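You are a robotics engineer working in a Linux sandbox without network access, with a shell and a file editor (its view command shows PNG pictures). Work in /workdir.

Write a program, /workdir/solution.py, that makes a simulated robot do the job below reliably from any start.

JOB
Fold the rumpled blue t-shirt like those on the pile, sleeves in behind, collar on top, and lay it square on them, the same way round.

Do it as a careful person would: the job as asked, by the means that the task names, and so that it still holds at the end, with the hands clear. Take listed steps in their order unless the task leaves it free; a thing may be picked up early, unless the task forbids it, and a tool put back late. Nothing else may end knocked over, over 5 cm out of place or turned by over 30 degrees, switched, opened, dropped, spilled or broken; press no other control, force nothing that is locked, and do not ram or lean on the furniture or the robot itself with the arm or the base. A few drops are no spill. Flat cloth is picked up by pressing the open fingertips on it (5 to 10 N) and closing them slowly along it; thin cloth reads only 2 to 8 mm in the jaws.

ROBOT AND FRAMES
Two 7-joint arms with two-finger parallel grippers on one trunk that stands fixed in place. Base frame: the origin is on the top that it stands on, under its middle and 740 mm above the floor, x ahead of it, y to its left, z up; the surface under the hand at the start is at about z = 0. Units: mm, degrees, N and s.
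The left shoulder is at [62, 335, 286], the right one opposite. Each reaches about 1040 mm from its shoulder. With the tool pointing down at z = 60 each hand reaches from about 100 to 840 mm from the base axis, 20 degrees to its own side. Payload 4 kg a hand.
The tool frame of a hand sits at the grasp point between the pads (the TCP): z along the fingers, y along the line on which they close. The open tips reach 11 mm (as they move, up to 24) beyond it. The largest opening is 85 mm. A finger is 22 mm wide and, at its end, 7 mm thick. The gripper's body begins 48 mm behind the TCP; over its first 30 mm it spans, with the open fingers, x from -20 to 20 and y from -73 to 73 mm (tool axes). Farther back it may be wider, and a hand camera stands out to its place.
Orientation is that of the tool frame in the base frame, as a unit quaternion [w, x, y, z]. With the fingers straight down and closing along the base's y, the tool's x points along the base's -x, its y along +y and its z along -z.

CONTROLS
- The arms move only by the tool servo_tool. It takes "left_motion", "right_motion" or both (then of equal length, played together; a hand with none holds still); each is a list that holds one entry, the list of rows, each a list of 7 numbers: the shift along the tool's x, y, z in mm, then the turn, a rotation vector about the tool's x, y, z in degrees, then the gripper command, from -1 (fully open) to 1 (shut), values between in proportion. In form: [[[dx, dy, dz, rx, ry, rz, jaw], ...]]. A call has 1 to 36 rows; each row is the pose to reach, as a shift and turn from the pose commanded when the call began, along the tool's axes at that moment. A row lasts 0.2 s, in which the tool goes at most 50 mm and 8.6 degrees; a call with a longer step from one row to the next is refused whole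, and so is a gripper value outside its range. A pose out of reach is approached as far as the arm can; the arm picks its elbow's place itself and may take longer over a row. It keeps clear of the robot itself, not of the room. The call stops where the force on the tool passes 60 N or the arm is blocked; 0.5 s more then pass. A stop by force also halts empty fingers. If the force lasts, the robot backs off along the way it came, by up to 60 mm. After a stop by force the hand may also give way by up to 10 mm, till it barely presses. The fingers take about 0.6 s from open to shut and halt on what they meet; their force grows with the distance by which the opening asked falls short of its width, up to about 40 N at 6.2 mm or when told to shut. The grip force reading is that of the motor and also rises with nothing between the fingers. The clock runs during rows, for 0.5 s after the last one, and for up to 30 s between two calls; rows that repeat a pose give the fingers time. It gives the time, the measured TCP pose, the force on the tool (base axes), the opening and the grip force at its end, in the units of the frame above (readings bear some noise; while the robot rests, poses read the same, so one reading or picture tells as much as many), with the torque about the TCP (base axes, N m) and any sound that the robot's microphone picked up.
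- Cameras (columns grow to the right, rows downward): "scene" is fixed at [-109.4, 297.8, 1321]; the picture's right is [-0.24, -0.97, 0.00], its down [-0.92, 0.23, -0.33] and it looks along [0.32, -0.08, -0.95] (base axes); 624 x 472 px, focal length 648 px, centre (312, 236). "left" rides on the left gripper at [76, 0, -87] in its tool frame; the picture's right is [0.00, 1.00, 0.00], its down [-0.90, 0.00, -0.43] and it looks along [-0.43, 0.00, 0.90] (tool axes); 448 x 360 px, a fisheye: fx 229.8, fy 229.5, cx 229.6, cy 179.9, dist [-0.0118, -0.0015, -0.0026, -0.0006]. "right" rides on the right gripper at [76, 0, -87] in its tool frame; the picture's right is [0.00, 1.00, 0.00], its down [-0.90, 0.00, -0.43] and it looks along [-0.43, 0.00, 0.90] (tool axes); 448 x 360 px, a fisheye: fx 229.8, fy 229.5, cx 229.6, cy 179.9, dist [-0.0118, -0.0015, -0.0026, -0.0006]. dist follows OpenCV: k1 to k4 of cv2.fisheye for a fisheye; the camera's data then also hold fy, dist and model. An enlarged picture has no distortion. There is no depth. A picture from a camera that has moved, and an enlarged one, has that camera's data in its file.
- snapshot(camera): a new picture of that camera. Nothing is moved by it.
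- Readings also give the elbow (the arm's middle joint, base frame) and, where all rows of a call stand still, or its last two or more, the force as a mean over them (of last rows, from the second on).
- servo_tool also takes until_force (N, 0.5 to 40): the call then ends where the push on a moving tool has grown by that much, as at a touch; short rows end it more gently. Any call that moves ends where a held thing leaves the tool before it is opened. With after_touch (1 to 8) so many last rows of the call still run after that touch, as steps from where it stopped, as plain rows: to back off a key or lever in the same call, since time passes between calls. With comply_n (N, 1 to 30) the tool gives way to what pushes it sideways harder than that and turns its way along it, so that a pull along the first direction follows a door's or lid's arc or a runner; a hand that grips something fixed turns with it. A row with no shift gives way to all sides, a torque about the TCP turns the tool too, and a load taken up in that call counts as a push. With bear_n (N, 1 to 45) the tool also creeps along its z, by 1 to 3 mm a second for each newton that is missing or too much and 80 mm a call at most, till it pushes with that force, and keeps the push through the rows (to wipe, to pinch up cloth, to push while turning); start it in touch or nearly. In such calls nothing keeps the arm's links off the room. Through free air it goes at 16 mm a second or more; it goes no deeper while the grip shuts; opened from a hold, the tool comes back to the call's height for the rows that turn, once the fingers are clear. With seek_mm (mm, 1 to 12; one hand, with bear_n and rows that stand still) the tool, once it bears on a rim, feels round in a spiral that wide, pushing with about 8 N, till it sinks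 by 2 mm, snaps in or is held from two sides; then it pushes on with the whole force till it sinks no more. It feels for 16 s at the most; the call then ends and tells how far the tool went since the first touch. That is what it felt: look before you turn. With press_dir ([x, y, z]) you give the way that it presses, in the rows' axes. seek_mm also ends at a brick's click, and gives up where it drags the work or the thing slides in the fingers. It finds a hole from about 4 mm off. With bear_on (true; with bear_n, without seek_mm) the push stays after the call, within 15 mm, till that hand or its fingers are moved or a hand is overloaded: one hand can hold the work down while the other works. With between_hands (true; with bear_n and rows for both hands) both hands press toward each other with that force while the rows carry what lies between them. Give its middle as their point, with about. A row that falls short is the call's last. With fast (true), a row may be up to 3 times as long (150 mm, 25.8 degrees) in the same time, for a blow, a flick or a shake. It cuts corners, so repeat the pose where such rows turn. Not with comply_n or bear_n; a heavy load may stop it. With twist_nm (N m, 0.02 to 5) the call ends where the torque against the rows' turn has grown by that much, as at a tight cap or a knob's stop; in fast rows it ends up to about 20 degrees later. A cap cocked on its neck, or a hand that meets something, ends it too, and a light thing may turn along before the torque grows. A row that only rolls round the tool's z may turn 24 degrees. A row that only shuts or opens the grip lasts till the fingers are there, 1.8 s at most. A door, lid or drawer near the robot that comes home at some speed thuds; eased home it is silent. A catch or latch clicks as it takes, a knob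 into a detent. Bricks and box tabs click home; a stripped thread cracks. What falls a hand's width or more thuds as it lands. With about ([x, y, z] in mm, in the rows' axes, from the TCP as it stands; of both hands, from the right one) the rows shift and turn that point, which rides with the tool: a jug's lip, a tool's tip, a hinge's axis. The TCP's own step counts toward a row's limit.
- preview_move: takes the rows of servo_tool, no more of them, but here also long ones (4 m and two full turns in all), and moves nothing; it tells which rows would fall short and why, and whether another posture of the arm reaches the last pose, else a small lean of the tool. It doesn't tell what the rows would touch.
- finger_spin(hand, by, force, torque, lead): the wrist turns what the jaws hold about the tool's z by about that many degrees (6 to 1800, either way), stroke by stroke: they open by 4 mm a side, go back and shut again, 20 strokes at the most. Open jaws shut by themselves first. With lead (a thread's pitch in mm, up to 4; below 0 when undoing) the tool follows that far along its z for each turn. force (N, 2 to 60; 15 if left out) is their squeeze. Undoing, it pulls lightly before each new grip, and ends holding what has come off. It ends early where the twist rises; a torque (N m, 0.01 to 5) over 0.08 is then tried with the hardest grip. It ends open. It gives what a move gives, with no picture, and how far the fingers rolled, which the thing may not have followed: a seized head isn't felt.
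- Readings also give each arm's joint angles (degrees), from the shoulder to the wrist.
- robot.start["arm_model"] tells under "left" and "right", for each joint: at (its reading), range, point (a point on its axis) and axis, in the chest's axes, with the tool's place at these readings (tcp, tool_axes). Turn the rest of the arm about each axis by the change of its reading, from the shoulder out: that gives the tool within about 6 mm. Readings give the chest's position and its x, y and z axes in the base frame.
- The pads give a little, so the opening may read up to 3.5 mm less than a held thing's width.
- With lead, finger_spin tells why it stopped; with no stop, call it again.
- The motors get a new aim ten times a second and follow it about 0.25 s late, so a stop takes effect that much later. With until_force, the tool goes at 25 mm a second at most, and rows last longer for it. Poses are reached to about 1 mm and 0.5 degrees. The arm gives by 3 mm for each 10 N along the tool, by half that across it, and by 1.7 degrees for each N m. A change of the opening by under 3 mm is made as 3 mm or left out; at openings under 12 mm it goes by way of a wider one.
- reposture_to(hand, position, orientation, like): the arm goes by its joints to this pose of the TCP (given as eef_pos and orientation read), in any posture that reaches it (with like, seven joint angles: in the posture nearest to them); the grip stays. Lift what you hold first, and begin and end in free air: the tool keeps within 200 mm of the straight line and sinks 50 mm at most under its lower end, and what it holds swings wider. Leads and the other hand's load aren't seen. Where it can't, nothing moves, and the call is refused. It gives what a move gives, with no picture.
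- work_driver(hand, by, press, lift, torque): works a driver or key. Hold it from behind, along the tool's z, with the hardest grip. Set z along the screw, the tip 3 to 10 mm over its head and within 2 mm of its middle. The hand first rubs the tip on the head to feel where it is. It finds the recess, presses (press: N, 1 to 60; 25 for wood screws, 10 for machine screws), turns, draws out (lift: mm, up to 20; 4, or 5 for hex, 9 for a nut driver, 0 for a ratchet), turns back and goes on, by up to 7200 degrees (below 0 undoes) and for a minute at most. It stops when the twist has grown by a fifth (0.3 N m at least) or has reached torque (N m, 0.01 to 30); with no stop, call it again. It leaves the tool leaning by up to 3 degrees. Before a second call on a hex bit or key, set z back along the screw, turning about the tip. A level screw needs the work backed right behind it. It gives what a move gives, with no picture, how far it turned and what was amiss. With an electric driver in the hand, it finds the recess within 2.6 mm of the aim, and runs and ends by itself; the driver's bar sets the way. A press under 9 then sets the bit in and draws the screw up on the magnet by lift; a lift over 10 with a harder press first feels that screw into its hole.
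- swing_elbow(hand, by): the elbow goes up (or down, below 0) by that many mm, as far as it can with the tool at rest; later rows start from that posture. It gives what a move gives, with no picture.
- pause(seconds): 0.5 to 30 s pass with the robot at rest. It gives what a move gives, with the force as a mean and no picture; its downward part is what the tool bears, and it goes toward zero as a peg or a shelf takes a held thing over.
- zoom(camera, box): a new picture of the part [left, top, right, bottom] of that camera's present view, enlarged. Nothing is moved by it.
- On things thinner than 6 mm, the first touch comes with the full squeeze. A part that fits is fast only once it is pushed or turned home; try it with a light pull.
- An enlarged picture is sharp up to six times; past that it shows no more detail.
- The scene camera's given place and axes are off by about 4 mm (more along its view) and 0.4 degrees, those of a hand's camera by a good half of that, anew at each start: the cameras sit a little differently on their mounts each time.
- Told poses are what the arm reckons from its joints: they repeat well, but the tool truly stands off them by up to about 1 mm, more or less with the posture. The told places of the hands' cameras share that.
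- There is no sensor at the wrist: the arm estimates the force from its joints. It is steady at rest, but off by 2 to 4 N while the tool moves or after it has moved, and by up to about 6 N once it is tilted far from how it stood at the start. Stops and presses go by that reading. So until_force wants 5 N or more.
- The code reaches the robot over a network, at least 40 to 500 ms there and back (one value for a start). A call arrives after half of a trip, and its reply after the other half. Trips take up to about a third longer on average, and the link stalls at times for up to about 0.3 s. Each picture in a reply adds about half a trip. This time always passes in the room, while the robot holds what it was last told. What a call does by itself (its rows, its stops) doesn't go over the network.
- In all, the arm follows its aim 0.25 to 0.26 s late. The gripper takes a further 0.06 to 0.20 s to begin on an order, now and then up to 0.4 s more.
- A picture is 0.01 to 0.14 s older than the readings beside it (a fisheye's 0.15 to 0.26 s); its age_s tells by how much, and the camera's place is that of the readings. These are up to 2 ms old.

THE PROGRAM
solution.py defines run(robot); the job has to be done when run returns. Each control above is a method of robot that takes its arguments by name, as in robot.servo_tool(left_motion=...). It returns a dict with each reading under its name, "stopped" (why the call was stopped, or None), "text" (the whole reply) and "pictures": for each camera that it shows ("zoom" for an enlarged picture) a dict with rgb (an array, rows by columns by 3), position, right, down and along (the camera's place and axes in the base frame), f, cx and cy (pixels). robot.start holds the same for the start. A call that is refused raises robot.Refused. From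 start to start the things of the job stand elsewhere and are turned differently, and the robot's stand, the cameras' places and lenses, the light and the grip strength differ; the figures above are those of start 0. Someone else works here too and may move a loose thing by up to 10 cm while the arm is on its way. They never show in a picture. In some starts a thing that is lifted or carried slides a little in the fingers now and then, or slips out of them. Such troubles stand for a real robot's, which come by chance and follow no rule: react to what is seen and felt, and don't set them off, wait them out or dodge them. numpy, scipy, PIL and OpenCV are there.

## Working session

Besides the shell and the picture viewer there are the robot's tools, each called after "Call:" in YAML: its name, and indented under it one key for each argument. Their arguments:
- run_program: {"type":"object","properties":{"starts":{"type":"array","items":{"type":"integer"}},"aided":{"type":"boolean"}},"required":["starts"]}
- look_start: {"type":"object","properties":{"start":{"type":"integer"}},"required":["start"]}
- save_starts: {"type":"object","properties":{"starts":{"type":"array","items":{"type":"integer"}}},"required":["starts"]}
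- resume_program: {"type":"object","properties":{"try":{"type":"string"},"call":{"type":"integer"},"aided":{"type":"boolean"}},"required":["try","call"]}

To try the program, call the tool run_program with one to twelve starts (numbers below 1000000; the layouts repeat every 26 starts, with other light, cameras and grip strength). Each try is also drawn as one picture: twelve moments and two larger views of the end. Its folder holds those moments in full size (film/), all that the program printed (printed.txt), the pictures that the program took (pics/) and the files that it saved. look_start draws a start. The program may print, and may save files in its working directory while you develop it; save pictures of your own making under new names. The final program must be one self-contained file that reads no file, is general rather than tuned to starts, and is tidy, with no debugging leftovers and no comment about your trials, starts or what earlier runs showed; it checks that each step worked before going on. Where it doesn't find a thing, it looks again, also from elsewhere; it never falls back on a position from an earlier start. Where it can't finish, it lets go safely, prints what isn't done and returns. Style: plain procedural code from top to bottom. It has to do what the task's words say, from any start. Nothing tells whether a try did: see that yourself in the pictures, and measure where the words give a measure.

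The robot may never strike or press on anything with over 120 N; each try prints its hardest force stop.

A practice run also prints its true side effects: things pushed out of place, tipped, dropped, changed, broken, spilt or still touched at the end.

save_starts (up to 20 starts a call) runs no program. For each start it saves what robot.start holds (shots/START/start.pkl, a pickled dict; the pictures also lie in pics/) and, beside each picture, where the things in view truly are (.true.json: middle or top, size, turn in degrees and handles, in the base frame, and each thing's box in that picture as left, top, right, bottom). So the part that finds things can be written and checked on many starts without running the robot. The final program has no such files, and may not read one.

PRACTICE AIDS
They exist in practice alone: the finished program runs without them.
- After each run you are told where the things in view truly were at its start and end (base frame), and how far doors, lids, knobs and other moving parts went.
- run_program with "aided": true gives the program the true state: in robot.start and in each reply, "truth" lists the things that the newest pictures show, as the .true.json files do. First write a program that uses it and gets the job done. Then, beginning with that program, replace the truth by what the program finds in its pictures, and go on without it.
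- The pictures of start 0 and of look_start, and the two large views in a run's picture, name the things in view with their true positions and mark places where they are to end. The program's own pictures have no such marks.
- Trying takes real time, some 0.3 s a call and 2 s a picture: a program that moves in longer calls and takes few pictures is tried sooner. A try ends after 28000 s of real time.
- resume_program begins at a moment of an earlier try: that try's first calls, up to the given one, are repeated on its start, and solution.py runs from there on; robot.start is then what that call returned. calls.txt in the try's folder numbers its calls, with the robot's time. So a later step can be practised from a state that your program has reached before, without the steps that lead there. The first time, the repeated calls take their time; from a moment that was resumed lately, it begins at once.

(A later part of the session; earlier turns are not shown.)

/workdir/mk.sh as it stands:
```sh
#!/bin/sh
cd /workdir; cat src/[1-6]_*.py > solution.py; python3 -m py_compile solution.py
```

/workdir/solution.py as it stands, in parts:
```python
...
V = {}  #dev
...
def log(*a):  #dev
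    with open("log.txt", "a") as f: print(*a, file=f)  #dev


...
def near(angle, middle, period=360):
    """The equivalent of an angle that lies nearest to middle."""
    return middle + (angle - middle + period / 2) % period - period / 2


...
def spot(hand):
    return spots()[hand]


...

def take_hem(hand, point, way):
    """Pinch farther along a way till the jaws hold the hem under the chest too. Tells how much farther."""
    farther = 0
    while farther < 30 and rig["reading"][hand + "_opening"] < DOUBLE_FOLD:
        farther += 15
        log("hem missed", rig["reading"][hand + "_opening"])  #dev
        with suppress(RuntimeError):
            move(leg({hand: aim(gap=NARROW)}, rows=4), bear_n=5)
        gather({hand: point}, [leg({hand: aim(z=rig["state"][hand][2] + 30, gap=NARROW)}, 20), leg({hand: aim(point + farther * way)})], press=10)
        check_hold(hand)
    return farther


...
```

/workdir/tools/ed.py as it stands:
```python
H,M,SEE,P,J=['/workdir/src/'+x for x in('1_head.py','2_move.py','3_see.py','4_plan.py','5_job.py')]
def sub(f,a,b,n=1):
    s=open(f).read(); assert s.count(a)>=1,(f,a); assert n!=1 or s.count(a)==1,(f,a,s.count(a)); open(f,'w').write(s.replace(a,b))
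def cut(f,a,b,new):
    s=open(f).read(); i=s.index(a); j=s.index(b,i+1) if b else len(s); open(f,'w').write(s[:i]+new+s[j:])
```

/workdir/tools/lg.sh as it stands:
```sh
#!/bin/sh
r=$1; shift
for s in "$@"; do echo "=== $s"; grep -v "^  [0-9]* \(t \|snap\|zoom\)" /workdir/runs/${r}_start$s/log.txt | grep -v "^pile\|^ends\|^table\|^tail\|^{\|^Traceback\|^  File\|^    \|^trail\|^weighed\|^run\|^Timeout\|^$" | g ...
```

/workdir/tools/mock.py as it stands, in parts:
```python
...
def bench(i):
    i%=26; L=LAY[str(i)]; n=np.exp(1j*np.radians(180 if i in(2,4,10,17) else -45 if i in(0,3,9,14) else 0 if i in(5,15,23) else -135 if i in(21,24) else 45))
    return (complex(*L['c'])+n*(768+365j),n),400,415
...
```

```bash
cd /workdir; for s in 3 13; do echo == $s; grep -v "snap\|zoom\|^pile\|^ends\|past\|^    \|^  File\|^print\|^yoke" /tmp/mock/$s/log.txt | grep -B2 -A1 "WARN\|^lay\|^side\|^length\|^spread\|^final" | cut -c1-210 | head -48; done
```

```text
== 3
   MOCK grip right [[-245.0, 628.0]]
  38 t 88.6 real 13  l[307,333,504] f[0,0,0] o5.0 J[12,-12,9,81,2,104,70] r[239,-70,27] f[0,0,0] o5.0 J[32,38,-32,130,51,25,-32]
spread left [130,216]@169.0 -1 cost 34
  39 t 91.8 real 14  l[491,485,582] f[0,0,0] o5.0 J[-6,12,22,45,-7,104,8] r[363,-178,583] f[0,0,0] o5.0 J[-32,-4,-50,60,-6,104,10]
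--
   OFF right [12,58,0] 3.4 []
taut 740 from 675, grips 2
   MOCK WARN {'cloth over things': -87}
  41 t 99.0 real 15  l[201,579,64] f[0,0,0] o36.0 J[-46,25,19,135,-21,22,67] r[59,-142,63] f[0,0,0] o36.0 J[-53,-35,-124,139,-39,41,-8]
--
   clear [0.7 0.5] 1.0
shoulders cost 0 1.0
lay flat [450,380]@27.5 up [[473,139],[265,538]] [[-92,-220],[-92,220]] to [576,-68]@-45.0 cost 92 run 380 left 1.0
  46 t 108.4 real 16  l[265,538,27] f[0,0,0] o44.0 J[-37,32,11,136,-25,14,-46] r[473,139,27] f[0,0,0] o44.0 J[37,62,-27,63,27,61,53]
--
taut 455 from 450, grips 440
  50 t 118.6 real 18  l[431,382,709] f[0,0,0] o5.0 J[11,-2,17,40,2,104,-38] r[122,48,709] f[0,0,0] o5.0 J[40,1,-41,38,1,104,-36]
   MOCK WARN {'bench left': 0, 'bench right': 0, 'cloth on bench': -21}
  51 t 123.8 real 19  l[672,157,59] f[0,0,0] o36.0 J[22,58,14,60,-13,64,-53] r[351,-164,59] f[0,0,0] o36.0 J[10,32,-26,126,29,28,-14]
   MOCK WARN {'bench left': 0, 'bench right': 0, 'cloth on bench': -21}
  52 t 125.8 real 19  l[672,157,224] f[0,0,0] o36.0 J[21,50,15,45,-12,86,-55] r[351,-164,224] f[0,0,0] o36.0 J[-5,13,-41,112,10,59,4]
   MOCK WARN {'cloth on bench': -21}
  53 t 128.2 real 19  l[351,86,424] f[0,0,0] o85.0 J[37,9,-4,75,1,96,0] r[354,-500,424] f[0,0,0] o85.0 J[-41,4,-12,81,1,95,-1]
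expected flat [576,-68]@-45.0 None ('[0,10]', 0)
waist [246,245] cost 0
length fold [583,-61]@-44.5 [[489,344],[177,27]] [[0,223],[0,-222]] to [502,290]@43.5 cost 266
   MOCK WARN {'cloth on bench': -21}
  56 t 132.4 real 20  l[489,344,27] f[0,0,0] o50.0 J[-3,40,-2,110,3,30,134] r[177,27,27] f[0,0,0] o50.0 J[49,41,-32,119,43,31,-67]
   MOCK grip left [[214.0, 631.0], [214.0, 346.0]]
   MOCK grip right [[-214.0, 346.0], [-214.0, 631.0]]
   MOCK WARN {'cloth on bench': -21}
  57 t 136.2 real 20  l[489,344,27] f[0,0,0] o5.0 J[-3,40,-2,110,3,30,134] r[177,27,27] f[0,0,0] o5.0 J[49,41,-32,119,43,31,-67]
   MOCK WARN {'cloth on bench': -21}
  58 t 138.6 real 21  l[489,344,420] f[0,0,0] o5.0 J[-4,16,-3,67,1,97,136] r[177,27,420] f[0,0,0] o5.0 J[30,15,-57,75,13,96,-39]
--
taut 450 from 445, grips 445
  60 t 143.2 real 21  l[394,498,440] f[0,0,0] o5.0 J[-14,8,16,73,-2,99,76] r[692,162,434] f[0,0,0] o5.0 J[27,52,-59,26,56,73,83]
   MOCK WARN {'cloth on bench': -63}
  61 t 147.8 real 23  l[115,219,41] f[0,0,0] o36.0 J[58,36,-7,140,7,33,-25] r[420,-97,44] f[0,0,0] o36.0 J[-2,54,-57,108,58,53,50]
   MOCK WARN {'cloth on bench': -59}
  62 t 149.8 real 23  l[122,206,224] f[0,0,0] o36.0 J[49,-19,-9,137,-3,62,-9] r[420,-97,224] f[0,0,0] o36.0 J[-10,40,-72,95,39,75,64]
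   MOCK WARN {'cloth on bench': -59}
  63 t 153.2 real 23  l[342,227,424] f[0,0,0] o85.0 J[24,-2,4,87,0,95,-60] r[354,-500,424] f[0,0,0] o85.0 J[-68,6,-43,80,4,95,-4]
  66 t 161.8 real 23  l[342,227,424] f[0,0,0] o85.0 J[24,-2,4,87,0,95,-60] r[406,-530,424] f[0,0,0] o85.0 J[-30,12,0,71,0,97,0]
expected doubled [502,290]@43.5 ('[8,7]', 2) ('[11,7]', 2)
lengths 375 skew 0.0 [246,246]
   MOCK WARN {'cloth on bench': -59}
  67 t 165.4 real 24  l[354,500,424] f[0,0,0] o85.0 J[-3,3,30,82,-2,95,2] r[-275,-389,424] f[0,0,0] o85.0 J[-110,5,67,83,-4,95,-23]
== 13
   MOCK grip right [[-245.0, 660.0]]
  35 t 90.2 real 13  l[56,80,504] f[0,0,0] o5.0 J[0,-24,-44,79,-24,112,-11] r[399,-25,27] f[0,0,0] o5.0 J[-108,-54,-126,103,-55,53,-8]
spread left [310,-294]@-145.0 -1 cost 27
  36 t 93.8 real 14  l[374,150,583] f[0,0,0] o5.0 J[-9,1,-39,57,0,104,2] r[732,-377,579] f[0,0,0] o5.0 J[-172,-34,-123,27,-47,89,15]
--
   OFF right [-19,28,1] 3.4 []
taut 755 from 640, grips 2
   MOCK WARN {'cloth on bench': -32, 'ik right': -40}
  38 t 102.2 real 15  l[99,20,63] f[0,0,0] o36.0 J[34,35,-42,138,32,10,-69] r[527,-603,64] f[0,0,0] o36.0 J[-174,-81,-83,84,-83,96,81]
   MOCK WARN {'ik right': -48}
  39 t 104.2 real 16  l[106,27,224] f[0,0,0] o36.0 J[27,14,-64,116,15,58,-66] r[527,-603,224] f[0,0,0] o36.0 J[-174,-62,-84,73,-65,99,74]
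--
   clear [0.5 1.4] 1.0
shoulders cost 0 1.0
lay flat [416,50]@73.4 up [[605,-101],[175,28]] [[-92,-220],[-92,220]] to [566,-312]@-44.0 cost 148 run 430 left 1.0
  45 t 126.8 real 17  l[175,28,27] f[0,0,0] o44.0 J[54,36,-21,129,35,21,-88] r[605,-101,27] f[0,0,0] o44.0 J[18,55,-9,73,9,53,-45]
--
  49 t 138.0 real 19  l[357,199,709] f[0,0,0] o5.0 J[48,-9,14,46,8,104,105] r[53,-155,701] f[0,0,0] o5.0 J[21,-39,16,81,-55,107,-116]
   steered 9 ['[0,0]', '[24,-54]']
   MOCK WARN {'cloth on bench': -52, 'mast right': 44}
  50 t 145.2 real 21  l[657,-84,59] f[0,0,0] o36.0 J[39,71,18,30,-18,77,104] r[338,-395,65] f[0,0,0] o36.0 J[-102,-71,-109,139,-55,20,-66]
   MOCK WARN {'mast right': 60}
  51 t 147.2 real 21  l[652,-81,224] f[0,0,0] o36.0 J[39,58,19,30,-17,85,104] r[321,-353,209] f[0,0,0] o36.0 J[-72,-84,-79,139,-31,39,-84]
   MOCK WARN {'mast right': 67}
  52 t 149.6 real 21  l[406,-83,424] f[0,0,0] o85.0 J[63,33,34,43,-19,105,10] r[354,-500,424] f[0,0,0] o85.0 J[-65,6,-40,80,4,95,-4]
--
expected flat [566,-312]@-44.0 None ('[-10,6]', 0)
waist [243,242] cost 17
length fold [563,-301]@-43.7 [[461,101],[169,-205]] [[0,220],[0,-203]] to [464,126]@54.0 cost 62
  57 t 170.8 real 22  l[455,94,25] f[0,0,0] o50.0 J[29,49,-26,105,62,52,36] r[174,-199,26] f[0,0,0] o50.0 J[26,39,-30,139,36,30,-43]
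--
   MOCK grip right [[-214.0, 346.0]]
  58 t 174.6 real 22  l[455,94,25] f[0,0,0] o5.0 J[29,49,-26,105,62,52,36] r[174,-199,26] f[0,0,0] o5.0 J[26,39,-30,139,36,30,-43]
   MOCK WARN {'cloth on bench': -47}
  59 t 177.2 real 23  l[461,101,420] f[0,0,0] o5.0 J[2,28,-54,59,23,101,87] r[169,-205,420] f[0,0,0] o5.0 J[-11,-26,-28,100,-12,102,29]
--
   OFF right [10,11,0] 0.0 []
taut 428 from 423, grips 423
   MOCK WARN {'cloth on bench': -37, 'cloth over things': -114}
  61 t 181.8 real 23  l[322,310,440] f[0,0,0] o5.0 J[-45,-8,-39,88,-6,98,42] r[659,52,437] f[0,0,0] o5.0 J[23,44,-39,28,33,86,103]
   MOCK WARN {'cloth on bench': -36, 'mast left': 71}
  62 t 186.6 real 25  l[103,-8,41] f[0,0,0] o36.0 J[-90,-49,-134,115,-57,68,29] r[439,-259,73] f[0,0,0] o36.0 J[-16,37,-38,115,36,40,99]
--
  68 t 207.8 real 26  l[406,530,424] f[0,0,0] o85.0 J[-30,12,0,71,0,97,0] r[406,-530,424] f[0,0,0] o85.0 J[-30,12,0,71,0,97,0]
expected doubled [464,126]@54.0 ('[9,0]', 0) ('[13,1]', 1)
lengths 347 skew -0.8 [245,246]
  69 t 209.2 real 26  l[354,500,424] f[0,0,0] o85.0 J[-30,4,0,81,0,95,0] r[513,-410,424] f[0,0,0] o85.0 J[-15,21,-8,59,3,100,-2]
  71 t 210.7 real 26  l[354,500,424] f[0,0,0] o85.0 J[-30,4,0,81,0,95,0] r[513,-410,424] f[0,0,0] o85.0 J[-15,21,-8,59,3,100,-2]
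```

```bash
cd /workdir; grep -h "^table" /tmp/mock/{3,13,5,21}/log.txt; for s in 55 61 50 57; do grep -h "^table" runs/018_start$s/log.txt; done; for s in 26 29 35 47; do grep -h "^table" runs/017_start$s/log.txt; done; python3 - <<'EOF'
import sys; sys.path[:0]=['/workdir/tools','/workdir']
import mock
for i in (3,13,5,21): print(i,mock.bench(i))
EOF
grep "^  [0-9]* t " /tmp/mock/13/log.txt | sed -n 8,24p | cut -c1-170; grep "^trail\|^tip\|^heap\|^corner" /tmp/mock/13/log.txt | head
```

```text
table [64,-28]@45.0 [600,350] bench [916,-272]@-45.0 [400,470]
table [64,-28]@45.0 [600,350] bench [916,-272]@-45.0 [400,470]
table [262,-113]@135.0 [600,350] bench [513,718]@45.0 [400,460]
table [195,-215]@90.0 [600,350] bench [970,150]@-0.0 [400,405]
table [46,-53]@135.0 [605,350] bench [-194,-894]@-135.0 [400,350]
table [64,-21]@45.0 [605,355] bench [905,-255]@-45.0 [400,475]
table [64,-14]@45.0 [600,350] bench [845,-315]@-45.0 [400,390]
table [64,-21]@45.0 [605,355] bench [841,-318]@-45.0 [400,385]
table [-78,78]@135.0 [795,345] bench [-170,-919]@-135.0 [400,315]
table [205,-215]@90.0 [600,350] bench [970,140]@-0.0 [400,405]
table [128,-25]@46.5 [605,345] bench [983,-243]@-43.5 [400,475]
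table [127,-21]@45.0 [600,350] bench [820,-410]@-45.0 [400,255]
table [64,-21]@45.0 [605,355] bench [912,-262]@-45.0 [400,475]
table [64,-21]@45.0 [605,355] bench [912,-262]@-45.0 [400,475]
table [61,-23]@46.5 [600,345] bench [908,-249]@-43.5 [400,480]
table [60,-18]@45.0 [595,350] bench [902,-258]@-45.0 [400,470]
table [-60,60]@135.0 [770,345] bench [-152,-937]@-135.0 [400,290]
3 ((np.complex128(866.2058069535207-313.24830406564047j), np.complex128(0.7071067811865476-0.7071067811865475j)), 400, 415)
13 ((np.complex128(548.0077554195744+685.1864709697645j), np.complex128(0.7071067811865476+0.7071067811865475j)), 400, 415)
5 ((np.complex128(966+149j), np.complex128(1+0j)), 400, 415)
21 ((np.complex128(-236.88077169749334-857.7205255792821j), np.complex128(-0.7071067811865475-0.7071067811865476j)), 400, 415)
  15 t 30.5 real 4  l[126,-44,424] f[0,0,0] o85.0 J[42,15,-53,74,12,97,-12] r[354,-500,424] f[0,0,0] o85.0 J[-29,4,1,81,0,95,0]
  18 t 39.1 real 4  l[406,530,424] f[0,0,0] o85.0 J[-30,12,0,71,0,97,0] r[354,-500,424] f[0,0,0] o85.0 J[-29,4,1,81,0,95,0]
  19 t 43.1 real 5  l[354,500,424] f[0,0,0] o85.0 J[-30,4,0,81,0,95,0] r[152,-100,96] f[0,0,0] o5.0 J[35,21,-40,138,29,29,-32]
  20 t 44.5 real 5  l[354,500,424] f[0,0,0] o85.0 J[-30,4,0,81,0,95,0] r[152,-100,224] f[0,0,0] o5.0 J[6,-1,-59,124,-1,57,3]
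  21 t 50.9 real 6  l[434,264,424] f[0,0,0] o85.0 J[-7,10,-22,74,4,96,26] r[310,-320,234] f[0,0,0] o5.0 J[-39,-2,-39,123,-2,59,69]
  23 t 54.2 real 7  l[231,1,27] f[0,0,0] o50.0 J[45,39,-25,120,35,28,-17] r[310,-320,234] f[0,0,0] o5.0 J[-39,-2,-39,123,-2,59,69]
  24 t 58.0 real 7  l[231,1,27] f[0,0,0] o5.0 J[45,39,-25,120,35,28,-17] r[310,-320,234] f[0,0,0] o5.0 J[-39,-2,-39,123,-2,59,69]
  25 t 59.8 real 8  l[231,1,224] f[0,0,0] o5.0 J[29,19,-43,106,15,61,1] r[316,-350,354] f[0,0,0] o85.0 J[-44,-8,-33,104,-5,83,81]
  26 t 66.8 real 9  l[54,83,504] f[0,0,0] o5.0 J[21,-18,-39,80,-16,107,-15] r[316,-375,424] f[0,0,0] o85.0 J[-57,-8,-38,91,-5,96,9]
  28 t 70.1 real 10  l[54,83,504] f[0,0,0] o5.0 J[21,-18,-39,80,-16,107,-15] r[358,-103,27] f[0,0,0] o50.0 J[12,43,-36,119,47,33,-110]
  29 t 73.9 real 10  l[54,83,504] f[0,0,0] o5.0 J[21,-18,-39,80,-16,107,-15] r[358,-103,27] f[0,0,0] o0.0 J[12,43,-36,119,47,33,-110]
  30 t 75.1 real 10  l[54,83,504] f[0,0,0] o5.0 J[21,-18,-39,80,-16,107,-15] r[358,-103,27] f[0,0,0] o36.0 J[12,43,-36,119,47,33,-110]
  31 t 77.1 real 10  l[54,83,504] f[0,0,0] o5.0 J[21,-18,-39,80,-16,107,-15] r[358,-103,224] f[0,0,0] o36.0 J[-5,24,-58,105,23,64,-89]
  32 t 83.3 real 12  l[56,80,504] f[0,0,0] o5.0 J[0,-24,-44,79,-24,112,-11] r[304,-241,424] f[0,0,0] o85.0 J[-54,-13,-54,90,-11,97,-11]
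  34 t 86.4 real 12  l[56,80,504] f[0,0,0] o5.0 J[0,-24,-44,79,-24,112,-11] r[399,-25,27] f[0,0,0] o50.0 J[-108,-54,-126,103,-55,53,-8]
  35 t 90.2 real 13  l[56,80,504] f[0,0,0] o5.0 J[0,-24,-44,79,-24,112,-11] r[399,-25,27] f[0,0,0] o5.0 J[-108,-54,-126,103,-55,53,-8]
  36 t 93.8 real 14  l[374,150,583] f[0,0,0] o5.0 J[-9,1,-39,57,0,104,2] r[732,-377,579] f[0,0,0] o5.0 J[-172,-34,-123,27,-47,89,15]
heap right [152,-100]
trail right [228,102]@-79.0 cost 60
tip [231,1] hang 459
trail left [434,-122]@152.0 cost 75
tip [358,-103] hang 745
trail left [470,-38]@164.5 cost 121
tip [399,-25] hang 750
trail left [434,-122]@152.0 cost 72
tip [299,62] hang 295
trail right [274,138]@-85.5 cost 56
```

```bash
cd /workdir; tools/lg.sh 018 57 75 | grep -v "^print\|^   option\|^   sleeve\|^   past\|^yoke" | awk '!s[$0]++' | head -90; grep -h "^weighed" runs/018_start{57,75,55,50,58,33}/log.txt
```

```text
=== 57
PILE MOVED
heap right [216,-104]
tip [197,-25] hang 458
tip [205,-38] hang 771
spread left [138,-414]@174.0 -1 cost 45
taut 791 from 655, grips 2
   clear [2.  1.6] 1.0
shoulders cost 0 -1.0
lay flat [414,-212]@37.3 down [[485,-440],[211,-89]] [[-92,220],[-92,-220]] to [14,-266]@-175.0 cost 140 run 430 left -1.0
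taut 483 from 442, grips 439
expected flat [14,-266]@-175.0 None ('[18,20]', 2)
waist [230,203] cost 0
length fold [-3,-287]@-172.5 [[375,-446],[325,-62]] [[0,207],[0,-180]] to [150,256]@171.0 cost 388
taut 422 from 387, grips 387
expected doubled [150,256]@171.0 ('[19,1]', -2) ('[26,15]', 2)
lengths 372 skew -1.6 [238,246]
VAR 33 7
side fold [122,245]@172.2 1 left cost 27 [[224,81],[448,50]] to [344,-615]@0.3 [[220,-467],[-7,-468]]
hem missed 4.5
hem missed 4.8
   turns [124,179,139]
taut 198 from 195, grips 197
   OFF left [-3,-158,354] 55.4 ['left hand out of reach, approached as far as the arm can: row 6 (row 6: the arm would meet the other arm; short by 11.0 mm and 2.0 degree
   OFF right [4,-176,364] 12.9 ['left hand out of reach, approached as far as the arm can: row 6 (row 6: the arm would meet the other arm; short by 11.0 mm and 2.0 degree
TROUBLE the left arm fell short
corner left [160,-160] sleeve left False
tip [177,-10] hang 757
tip [261,58] hang 772
taut 747 from 662, grips 2
   apex
corner right [395,-560] sleeve right True
tip [301,103] hang 774
spread right [134,-254]@-169.0 -1 cost 115
taut 826 from 664, grips 2
   clear [3. 2.] 1.0
shoulders cost 0 1.0
lay flat [365,14]@51.1 up [[493,-186],[138,84]] [[-92,-219],[-92,219]] to [606,-162]@10.0 cost 150 run 380 left 1.0
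taut 499 from 451, grips 438
   steered 10 ['[0,-1]', '[-1,0]']
   steered 8 ['[0,-1]', '[-1,0]']
expected flat [606,-162]@10.0 None ('[20,-14]', -1)
waist [221,229] cost 0
length fold [628,-172]@9.0 [[247,-32],[310,-431]] [[0,198],[0,-206]] to [476,-126]@13.5 cost 0
taut 437 from 402, grips 404
expected doubled [476,-126]@13.5 ('[13,-24]', -2) ('[12,-16]', -2)
lengths 365 skew 2.4 [246,240]
VAR 46 7
side fold [493,-143]@12.6 1 left cost 0 [[341,-24],[125,-72]] to [341,-617]@-0.3 [[219,-467],[-1,-466]]
   steered 17 ['[0,0]', '[0,0]']
taut 231 from 221, grips 221
   steered 15 ['[-5,0]', '[20,-3]']
=== 75
heap right [180,-56]
tip [127,-50] hang 459
tip [207,90] hang 684
tip [377,-39] hang 669
tip [282,-63] hang 725
spread left [138,-414]@174.0 -1 cost 44
taut 764 from 612, grips 2
   clear [1.  1.1] 1.0
lay flat [467,-227]@35.7 down [[534,-457],[268,-95]] [[-92,220],[-92,-220]] to [14,-266]@-175.0 cost 149 run 430 left -1.0
taut 499 from 456, grips 439
expected flat [14,-266]@-175.0 None ('[21,10]', 2)
waist [238,199] cost 0
length fold [-6,-278]@-172.5 [[373,-445],[322,-57]] [[0,215],[0,-176]] to [136,62]@169.5 cost 342
taut 424 from 389, grips 391
expected doubled [136,62]@169.5 ('[18,4]', 0) ('[18,9]', 1)
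lengths 356 skew 0.0 [246,234]
side fold [117,59]@170.2 1 left cost 95 [[194,-105],[421,-144]] to [280,-600]@-7.7 [[197,-439],[-31,-408]]
hem missed 4.4
taut 221 from 212, grips 215
   steered 6 ['[-29,-8]', '[0,2]']
   OFF left [-20,-80,77] 24.4 ["left hand out of reach, approached as far as the arm can: row 20 (row 20: the arm would meet the robot's body; short by 4.0 mm and 0.0 deg
   OFF right [-3,-71,71] 20.1 ["left hand out of reach, approached as far as the arm can: row 20 (row 20: the arm would meet the robot's body; short by 4.0 mm and 0.0 deg
   OFF left [-340,-231,-196] 57.5 ['left hand out of reach, approached as far as the arm can: row 2 (row 2: the arm would meet the other arm; short by 33.0 mm and 3.0 deg
   OFF right [-409,-52,-155] 53.9 ['left hand out of reach, approached as far as the arm can: row 2 (row 2: the arm would meet the other arm; short by 33.0 mm and 3.0 deg
PUT DOWN 0 the left arm fell short
   turns [151,166,166]
   OFF left [-9,-32,-36] 3.5 ['left hand out of reach, approached as far as the arm can: row 1 (row 1: the arm would meet the other arm; short by 11.0 mm and 1.0 degrees)
   OFF right [-17,-21,-27] 0.0 ['left hand out of reach, approached as far as the arm can: row 1 (row 1: the arm would meet the other arm; short by 11.0 mm and 1.0 degree
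   OFF left [-338,-226,-189] 57.8 ['left hand out of reach, approached as far as the arm can: row 1 (row 1: the arm would meet the other arm; short by 38.0 mm and 4.0 deg
   OFF right [-401,-42,-120] 55.1 ['left hand out of reach, approached as far as the arm can: row 1 (row 1: the arm would meet the other arm; short by 38.0 mm and 4.0 deg
PUT DOWN 1 the left arm fell short
   OFF left [1,-2,-176] 12.5 ['left hand out of reach, approached as far as the arm can: row 1 (row 1: the arm would meet the other arm; short by 44.0 mm and 3.0 degrees)
corner left [165,-105] sleeve left False
tip [266,25] hang 715
tip [276,93] hang 768
taut 790 from 658, grips 2
   clear [1.3 1.7] 1.0
weighed {'left': 0, 'right': 112} {(1, 'left'): 0, (1, 'right'): 1876, (-1, 'left'): 4669, (-1, 'right'): 6428} {1: 0, -1: 329} {1: 6, -1: 0}
weighed {'left': 0, 'right': 62} {(1, 'left'): 0, (1, 'right'): 6373, (-1, 'left'): 2984, (-1, 'right'): 5915} {1: 0, -1: 335} {1: 10, -1: 0}
weighed {'left': 0, 'right': 45} {(1, 'left'): 0, (1, 'right'): 2902, (-1, 'left'): 223, (-1, 'right'): 1672} {1: 181, -1: 0} {1: 86, -1: 0}
weighed {'left': 0, 'right': 49} {(1, 'left'): 0, (1, 'right'): 382, (-1, 'left'): 117, (-1, 'right'): 202} {1: 19, -1: 0} {1: 78, -1: 0}
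weighed {'left': 0, 'right': 49} {(1, 'left'): 0, (1, 'right'): 15858, (-1, 'left'): 290, (-1, 'right'): 17686} {1: 0, -1: 340} {1: 168, -1: 0}
weighed {'left': 0, 'right': 113} {(1, 'left'): 0, (1, 'right'): 13801, (-1, 'left'): 1523, (-1, 'right'): 16199} {1: 0, -1: 190} {1: 0, -1: 7}
```

```bash
cd /workdir; python3 tools/seq.py 018 57 75
```

```text
(no output)
```

View /workdir/view/a.png

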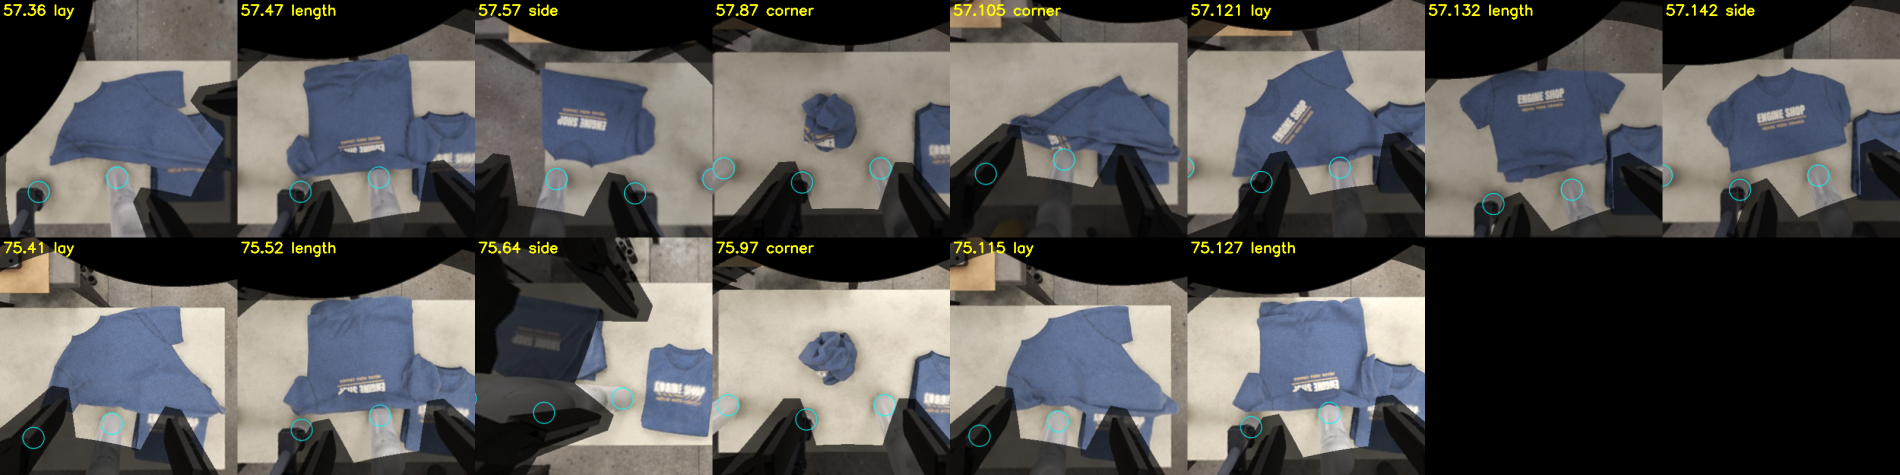

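```bash
cd /workdir; python3 - <<'EOF'
import sys; sys.path[:0]=['/workdir/tools']
from ed import *
sub(J,'''def take_hem(hand, point, way):
    """Pinch farther along a way till the jaws hold the hem under the chest too. Tells how much farther."""
    farther = 0
    while farther < 30 and rig''','''def take_hem(hand, point, way):
    """Pinch farther along a way till the jaws hold the hem under the chest too, or the hands get too near. Tells how much farther."""
    farther = 0
    while abs(spot("left") - spot("right")) > 218 and rig''')
EOF
cat > src/6_dev.py <<'EOF'


def variants(robot):  #dev
    global lies_square  #dev
    V.update({'cap_all': 5700}); log(V)  #dev
    real = getattr(lies_square, "real", lies_square)  #dev
    lies_square = lambda: log("VERDICT", real())  #dev
    lies_square.real = real  #dev
EOF
./mk.sh; sed -n '/^def take_hem/,/^def put_down/p' solution.py; OMP_NUM_THREADS=1 IDEAL=1 CAP=260 timeout 570 python3 tools/mock.py 23 1 2>&1 | cut -c1-250; grep -h "hem missed\|Error" /tmp/mock/{23,1}/log.txt
```

```text
def take_hem(hand, point, way):
    """Pinch farther along a way till the jaws hold the hem under the chest too, or the hands get too near. Tells how much farther."""
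    farther = 0
    while abs(spot("left") - spot("right")) > 218 and rig["reading"][hand + "_opening"] < DOUBLE_FOLD:
        farther += 15
        log("hem missed", rig["reading"][hand + "_opening"])  #dev
        with suppress(RuntimeError):
            move(leg({hand: aim(gap=NARROW)}, rows=4), bear_n=5)
        gather({hand: point}, [leg({hand: aim(z=rig["state"][hand][2] + 30, gap=NARROW)}, 20), leg({hand: aim(point + farther * way)})], press=10)
        check_hold(hand)
    return farther


def fold_sides(frame, length):
    """Hang the doubled shirt by one side fold and lay it on the pile with both sides behind."""
    locate_pile(pile_box()[0][0])
    costs = side_options(frame)
    side, collar_hand = min(costs, key=costs.get)
    grips = side_grips(side, collar_hand, length)
    pile = place(world["pile"], (length - FOLD_LENGTH) / 2 + 3), world["pile"][1]
    log("side fold", fr(frame), side, collar_hand, "cost %.0f" % min(costs.values()), ri(list(placed(frame, grips).values())), "to", fr(pile), ri(list(placed(pile, grips).values())))  #dev
    pinch(placed(frame, grips), dict.fromkeys(HANDS, 1j * frame[1]), goals=placed(pile, grips), press=10)
    grips[collar_hand] -= take_hem(collar_hand, place(frame, grips[collar_hand]), -frame[1])
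    lift(-200j * side * frame[1], NEAR_LINE + SLEEVE_HALF + 40)
    grips = tauten(grips, 24)
    rig["gates"] = gates(placed(pile, grips, -1j * side * NEAR_LINE))
    there, down = to_pile(pile, grips)
    carry(*there, leg({}, rows=7))
    photo("left"); photo("right")  #dev
    lay(down)
    return "piled", None


def put_down():
23 t=260.7 real=37 along 185 196 across 122 341 spread 2 flat 2 L1 1 L2 0 trouble 0 {'cloth on bench': -49, 'off table': -18, 'bench left': -2, 'cloth over things': -79}
1 t=263.6 real=35 along 188 80 across 330 290 spread 1 flat 1 L1 1 L2 1 trouble 0 {'cloth on bench': -51}
Not done: EXC                                                         ^^^^^^^^^^^^^^^^^^^^^^^^^
TimeoutError: CAP

Not done: EXC                                                         ^^^^^^^^^^^^^^^^^^^^^^^^^
TimeoutError: CAP

    if name=='redo' or solution.rig['reading']['t']>float(os.environ.get('CAP',500)): raise TimeoutError('CAP')
TimeoutError: CAP
    if name=='redo' or solution.rig['reading']['t']>float(os.environ.get('CAP',500)): raise TimeoutError('CAP')
TimeoutError: CAP
```

```bash
cd /workdir; rm -rf src_019; cp -r src src_019
```

```text
(no output)
```

Call:
run_program:
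  starts: [78,81,92,83,101,76,95,84,98,79,97,77]

```text
start 78: the program ran to its end; ended at 365 s after 115 calls; force stops 0; side effects: crew shirt is still touched; picture: runs/019_start78/film.png
truly, at the start (base frame, mm): blue t-shirt middle [232.0, 141.0, 45.0], its own corners (two of the hem, then the upper outer ends) [[221.0, 144.0, 55.0], [229.0, 54.0, 1.0], [214.0, 121.0, 1.0], [356.0, 121.0, 1.0]], the middle of its top edge [269.0, 130.0, 4.0], 13% lying open
truly, at the end (base frame, mm): blue t-shirt middle [292.0, -95.0, 94.0], its own corners (two of the hem, then the upper outer ends) [[302.0, -97.0, 2.0], [256.0, -195.0, 192.0], [246.0, -145.0, 89.0], [323.0, 34.0, 1.0]], the middle of its top edge [274.0, -221.0, 168.0], 12% lying open
Not done: EXC                                                         ^^^^^^^^^^^^^^^^^^^^^^^^^
TimeoutError: CAP

start 81: the program ran to its end; ended at 382 s after 136 calls; force stops 0; side effects: crew shirt is still touched; picture: runs/019_start81/film.png
truly, at the start (base frame, mm): blue t-shirt middle [169.0, 120.0, 45.0], its own corners (two of the hem, then the upper outer ends) [[158.0, 124.0, 55.0], [166.0, 34.0, 2.0], [151.0, 100.0, 1.0], [293.0, 100.0, 1.0]], the middle of its top edge [206.0, 109.0, 4.0], 13% lying open
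truly, at the end (base frame, mm): blue t-shirt middle [187.0, 251.0, 12.0], its own corners (two of the hem, then the upper outer ends) [[435.0, 241.0, 2.0], [206.0, 537.0, 12.0], [168.0, 556.0, 12.0], [30.0, -126.0, 17.0]], the middle of its top edge [181.0, 199.0, 2.0], 44% lying open
Starting again: an arm has fallen short
Not done: EXC                                                         ^^^^^^^^^^^^^^^^^^^^^^^^^
TimeoutError: CAP

start 92: the program ran to its end; ended at 337 s after 108 calls; force stops 0; side effects: none; picture: runs/019_start92/film.png
truly, at the start (base frame, mm): blue t-shirt middle [203.0, 139.0, 45.0], its own corners (two of the hem, then the upper outer ends) [[194.0, 147.0, 55.0], [168.0, 60.0, 2.0], [179.0, 128.0, 1.0], [311.0, 75.0, 1.0]], the middle of its top edge [234.0, 115.0, 4.0], 13% lying open
truly, at the end (base frame, mm): blue t-shirt middle [192.0, 227.0, 13.0], its own corners (two of the hem, then the upper outer ends) [[459.0, 209.0, 3.0], [143.0, -82.0, 2.0], [115.0, -71.0, 27.0], [191.0, 608.0, 11.0]], the middle of its top edge [267.0, 249.0, 6.0], 39% lying open; folded blue t-shirt middle [-211.0, -166.0, 29.0], turned -125.0 degrees; folded blue t-shirt middle [-191.0, -165.0, 9.0], turned -127.0 degrees
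Not done: EXC                                                         ^^^^^^^^^^^^^^^^^^^^^^^^^
TimeoutError: CAP

start 83: the program ran to its end; ended at 329 s after 117 calls; force stops 0; side effects: crew shirt is still touched; picture: runs/019_start83/film.png
truly, at the start (base frame, mm): blue t-shirt middle [205.0, -102.0, 45.0], its own corners (two of the hem, then the upper outer ends) [[194.0, -103.0, 55.0], [241.0, -180.0, 2.0], [198.0, -127.0, 1.0], [325.0, -63.0, 1.0]], the middle of its top edge [243.0, -95.0, 4.0], 13% lying open; sanding stone middle [850.0, -30.0, 177.0], turned 95.0 degrees
truly, at the end (base frame, mm): blue t-shirt middle [383.0, -335.0, 238.0], its own corners (two of the hem, then the upper outer ends) [[428.0, -582.0, 89.0], [402.0, -120.0, 86.0], [360.0, -93.0, 172.0], [368.0, -597.0, 160.0]], the middle of its top edge [378.0, -331.0, 51.0], 11% lying open
Not done: EXC                                                         ^^^^^^^^^^^^^^^^^^^^^^^^^
TimeoutError: CAP

start 101: the program ran to its end; ended at 348 s after 109 calls; force stops 0; side effects: none; picture: runs/019_start101/film.png
truly, at the start (base frame, mm): blue t-shirt middle [174.0, -49.0, 45.0], its own corners (two of the hem, then the upper outer ends) [[162.0, -48.0, 55.0], [189.0, -134.0, 2.0], [161.0, -72.0, 1.0], [300.0, -42.0, 1.0]], the middle of its top edge [213.0, -52.0, 4.0], 13% lying open; sanding stone middle [850.0, -30.0, 177.0], turned 95.0 degrees; folded blue t-shirt middle [97.0, -581.0, 29.0], turned -98.0 degrees
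truly, at the end (base frame, mm): blue t-shirt middle [233.0, -279.0, 15.0], its own corners (two of the hem, then the upper outer ends) [[410.0, -159.0, 13.0], [76.0, 83.0, 13.0], [430.0, -92.0, 1.0], [220.0, -604.0, 47.0]], the middle of its top edge [379.0, -464.0, 2.0], 50% lying open
Not done: EXC                                                         ^^^^^^^^^^^^^^^^^^^^^^^^^
TimeoutError: CAP

start 76: the program ran to its end; ended at 382 s after 128 calls; force stops 0; side effects: none; picture: runs/019_start76/film.png
truly, at the start (base frame, mm): blue t-shirt middle [271.0, -133.0, 45.0], its own corners (two of the hem, then the upper outer ends) [[282.0, -127.0, 55.0], [208.0, -74.0, 2.0], [268.0, -107.0, 1.0], [174.0, -214.0, 1.0]], the middle of its top edge [239.0, -154.0, 4.0], 13% lying open
truly, at the end (base frame, mm): blue t-shirt middle [374.0, -162.0, -3.0], its own corners (two of the hem, then the upper outer ends) [[113.0, -186.0, 2.0], [445.0, 26.0, -61.0], [544.0, -32.0, -151.0], [133.0, -248.0, 1.0]], the middle of its top edge [281.0, 6.0, 2.0], 48% lying open
Not done: EXC                                                         ^^^^^^^^^^^^^^^^^^^^^^^^^
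TimeoutError: CAP

start 95: the program ran to its end; ended at 348 s after 121 calls; force stops 0; side effects: crew shirt is still touched; picture: runs/019_start95/film.png
truly, at the start (base frame, mm): blue t-shirt middle [392.0, -363.0, 45.0], its own corners (two of the hem, then the upper outer ends) [[404.0, -360.0, 55.0], [346.0, -291.0, 1.0], [396.0, -337.0, 1.0], [279.0, -418.0, 1.0]], the middle of its top edge [356.0, -376.0, 4.0], 13% lying open; folded blue t-shirt middle [370.0, 181.0, 29.0], turned 101.0 degrees; folded blue t-shirt middle [357.0, 167.0, 9.0], turned 99.0 degrees
truly, at the end (base frame, mm): blue t-shirt middle [205.0, 1.0, 92.0], its own corners (two of the hem, then the upper outer ends) [[124.0, 83.0, 217.0], [186.0, -95.0, 2.0], [266.0, -148.0, 1.0], [106.0, 60.0, 114.0]], the middle of its top edge [121.0, 123.0, 150.0], 16% lying open; folded blue t-shirt middle [357.0, 167.0, 9.0], turned 99.0 degrees; folded blue t-shirt middle [370.0, 180.0, 29.0], turned 101.0 degrees
Starting again: an arm has fallen short
Stopped while putting the shirt down: an arm has fallen short
Not done: EXC                                                         ^^^^^^^^^^^^^^^^^^^^^^^^^
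TimeoutError: CAP

start 84: the program ran to its end; ended at 351 s after 117 calls; force stops 0; side effects: crew shirt is still touched; picture: runs/019_start84/film.png
truly, at the start (base frame, mm): blue t-shirt middle [136.0, -112.0, 45.0], its own corners (two of the hem, then the upper outer ends) [[129.0, -122.0, 55.0], [218.0, -139.0, 1.0], [150.0, -135.0, 1.0], [190.0, 2.0, 1.0]], the middle of its top edge [156.0, -79.0, 4.0], 13% lying open; folded blue t-shirt middle [441.0, -369.0, 29.0], turned -33.0 degrees; folded blue t-shirt middle [441.0, -350.0, 9.0], turned -35.0 degrees
truly, at the end (base frame, mm): blue t-shirt middle [424.0, -89.0, 3.0], its own corners (two of the hem, then the upper outer ends) [[160.0, 12.0, 2.0], [563.0, 16.0, -103.0], [691.0, -112.0, -106.0], [133.0, -38.0, 1.0]], the middle of its top edge [427.0, 89.0, 2.0], 44% lying open; folded blue t-shirt middle [441.0, -356.0, 9.0], turned -36.0 degrees; folded blue t-shirt middle [441.0, -376.0, 29.0], turned -33.0 degrees
Not done: EXC                                                         ^^^^^^^^^^^^^^^^^^^^^^^^^
TimeoutError: CAP

start 98: the program ran to its end; ended at 366 s after 124 calls; force stops 0; side effects: crew shirt is still touched; picture: runs/019_start98/film.png
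truly, at the start (base frame, mm): blue t-shirt middle [132.0, -112.0, 45.0], its own corners (two of the hem, then the upper outer ends) [[124.0, -121.0, 55.0], [211.0, -145.0, 2.0], [144.0, -136.0, 1.0], [194.0, -3.0, 1.0]], the middle of its top edge [155.0, -81.0, 4.0], 13% lying open; folded blue t-shirt middle [467.0, -420.0, 29.0], turned -31.0 degrees; folded blue t-shirt middle [468.0, -403.0, 9.0], turned -33.0 degrees
truly, at the end (base frame, mm): blue t-shirt middle [468.0, -421.0, 52.0], its own corners (two of the hem, then the upper outer ends) [[491.0, -299.0, 41.0], [587.0, -313.0, 41.0], [502.0, -354.0, 40.0], [504.0, -404.0, 59.0]], the middle of its top edge [563.0, -255.0, 35.0], 30% lying open; folded blue t-shirt middle [467.0, -420.0, 29.0], turned -31.0 degrees; folded blue t-shirt middle [468.0, -403.0, 9.0], turned -33.0 degrees
Not done: EXC                                                         ^^^^^^^^^^^^^^^^^^^^^^^^^
TimeoutError: CAP

start 79: the program ran to its end; ended at 357 s after 125 calls; force stops 0; side effects: crew shirt is still touched; picture: runs/019_start79/film.png
truly, at the start (base frame, mm): blue t-shirt middle [164.0, -104.0, 45.0], its own corners (two of the hem, then the upper outer ends) [[157.0, -114.0, 55.0], [246.0, -130.0, 1.0], [178.0, -126.0, 1.0], [216.0, 11.0, 1.0]], the middle of its top edge [184.0, -71.0, 4.0], 13% lying open; folded blue t-shirt middle [498.0, -450.0, 29.0], turned -28.0 degrees; folded blue t-shirt middle [500.0, -436.0, 9.0], turned -30.0 degrees
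truly, at the end (base frame, mm): blue t-shirt middle [543.0, -149.0, 395.0], its own corners (two of the hem, then the upper outer ends) [[371.0, 148.0, 548.0], [494.0, -81.0, 225.0], [743.0, -457.0, 562.0], [418.0, -22.0, 233.0]], the middle of its top edge [623.0, -143.0, 427.0], 19% lying open
Not done: EXC                                                         ^^^^^^^^^^^^^^^^^^^^^^^^^
TimeoutError: CAP

start 97: the program ran to its end; ended at 365 s after 124 calls; force stops 0; side effects: crew shirt is still touched; picture: runs/019_start97/film.png
truly, at the start (base frame, mm): blue t-shirt middle [183.0, -101.0, 45.0], its own corners (two of the hem, then the upper outer ends) [[177.0, -111.0, 55.0], [267.0, -124.0, 2.0], [198.0, -123.0, 1.0], [231.0, 15.0, 1.0]], the middle of its top edge [202.0, -67.0, 4.0], 13% lying open; folded blue t-shirt middle [499.0, -373.0, 29.0], turned -56.0 degrees; folded blue t-shirt middle [508.0, -360.0, 9.0], turned -59.0 degrees
truly, at the end (base frame, mm): blue t-shirt middle [348.0, -30.0, 10.0], its own corners (two of the hem, then the upper outer ends) [[187.0, 177.0, 2.0], [600.0, -23.0, 2.0], [603.0, -102.0, 20.0], [192.0, 210.0, 19.0]], the middle of its top edge [471.0, 117.0, 2.0], 49% lying open; folded blue t-shirt middle [497.0, -371.0, 29.0], turned -57.0 degrees; folded blue t-shirt middle [506.0, -358.0, 9.0], turned -60.0 degrees
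Not done: EXC                                                         ^^^^^^^^^^^^^^^^^^^^^^^^^
TimeoutError: CAP

start 77: the program ran to its end; ended at 353 s after 116 calls; force stops 0; side effects: crew shirt is still touched; picture: runs/019_start77/film.png
truly, at the start (base frame, mm): blue t-shirt middle [170.0, -145.0, 45.0], its own corners (two of the hem, then the upper outer ends) [[159.0, -150.0, 55.0], [225.0, -211.0, 1.0], [169.0, -172.0, 1.0], [275.0, -76.0, 1.0]], the middle of its top edge [204.0, -128.0, 4.0], 13% lying open; folded blue t-shirt middle [476.0, -463.0, 29.0], turned -36.0 degrees; folded blue t-shirt middle [475.0, -442.0, 9.0], turned -39.0 degrees
truly, at the end (base frame, mm): blue t-shirt middle [551.0, -127.0, 457.0], its own corners (two of the hem, then the upper outer ends) [[788.0, -506.0, 587.0], [600.0, -227.0, 248.0], [364.0, 160.0, 537.0], [608.0, -192.0, 185.0]], the middle of its top edge [445.0, 93.0, 382.0], 14% lying open
Not done: EXC                                                         ^^^^^^^^^^^^^^^^^^^^^^^^^
TimeoutError: CAP
```

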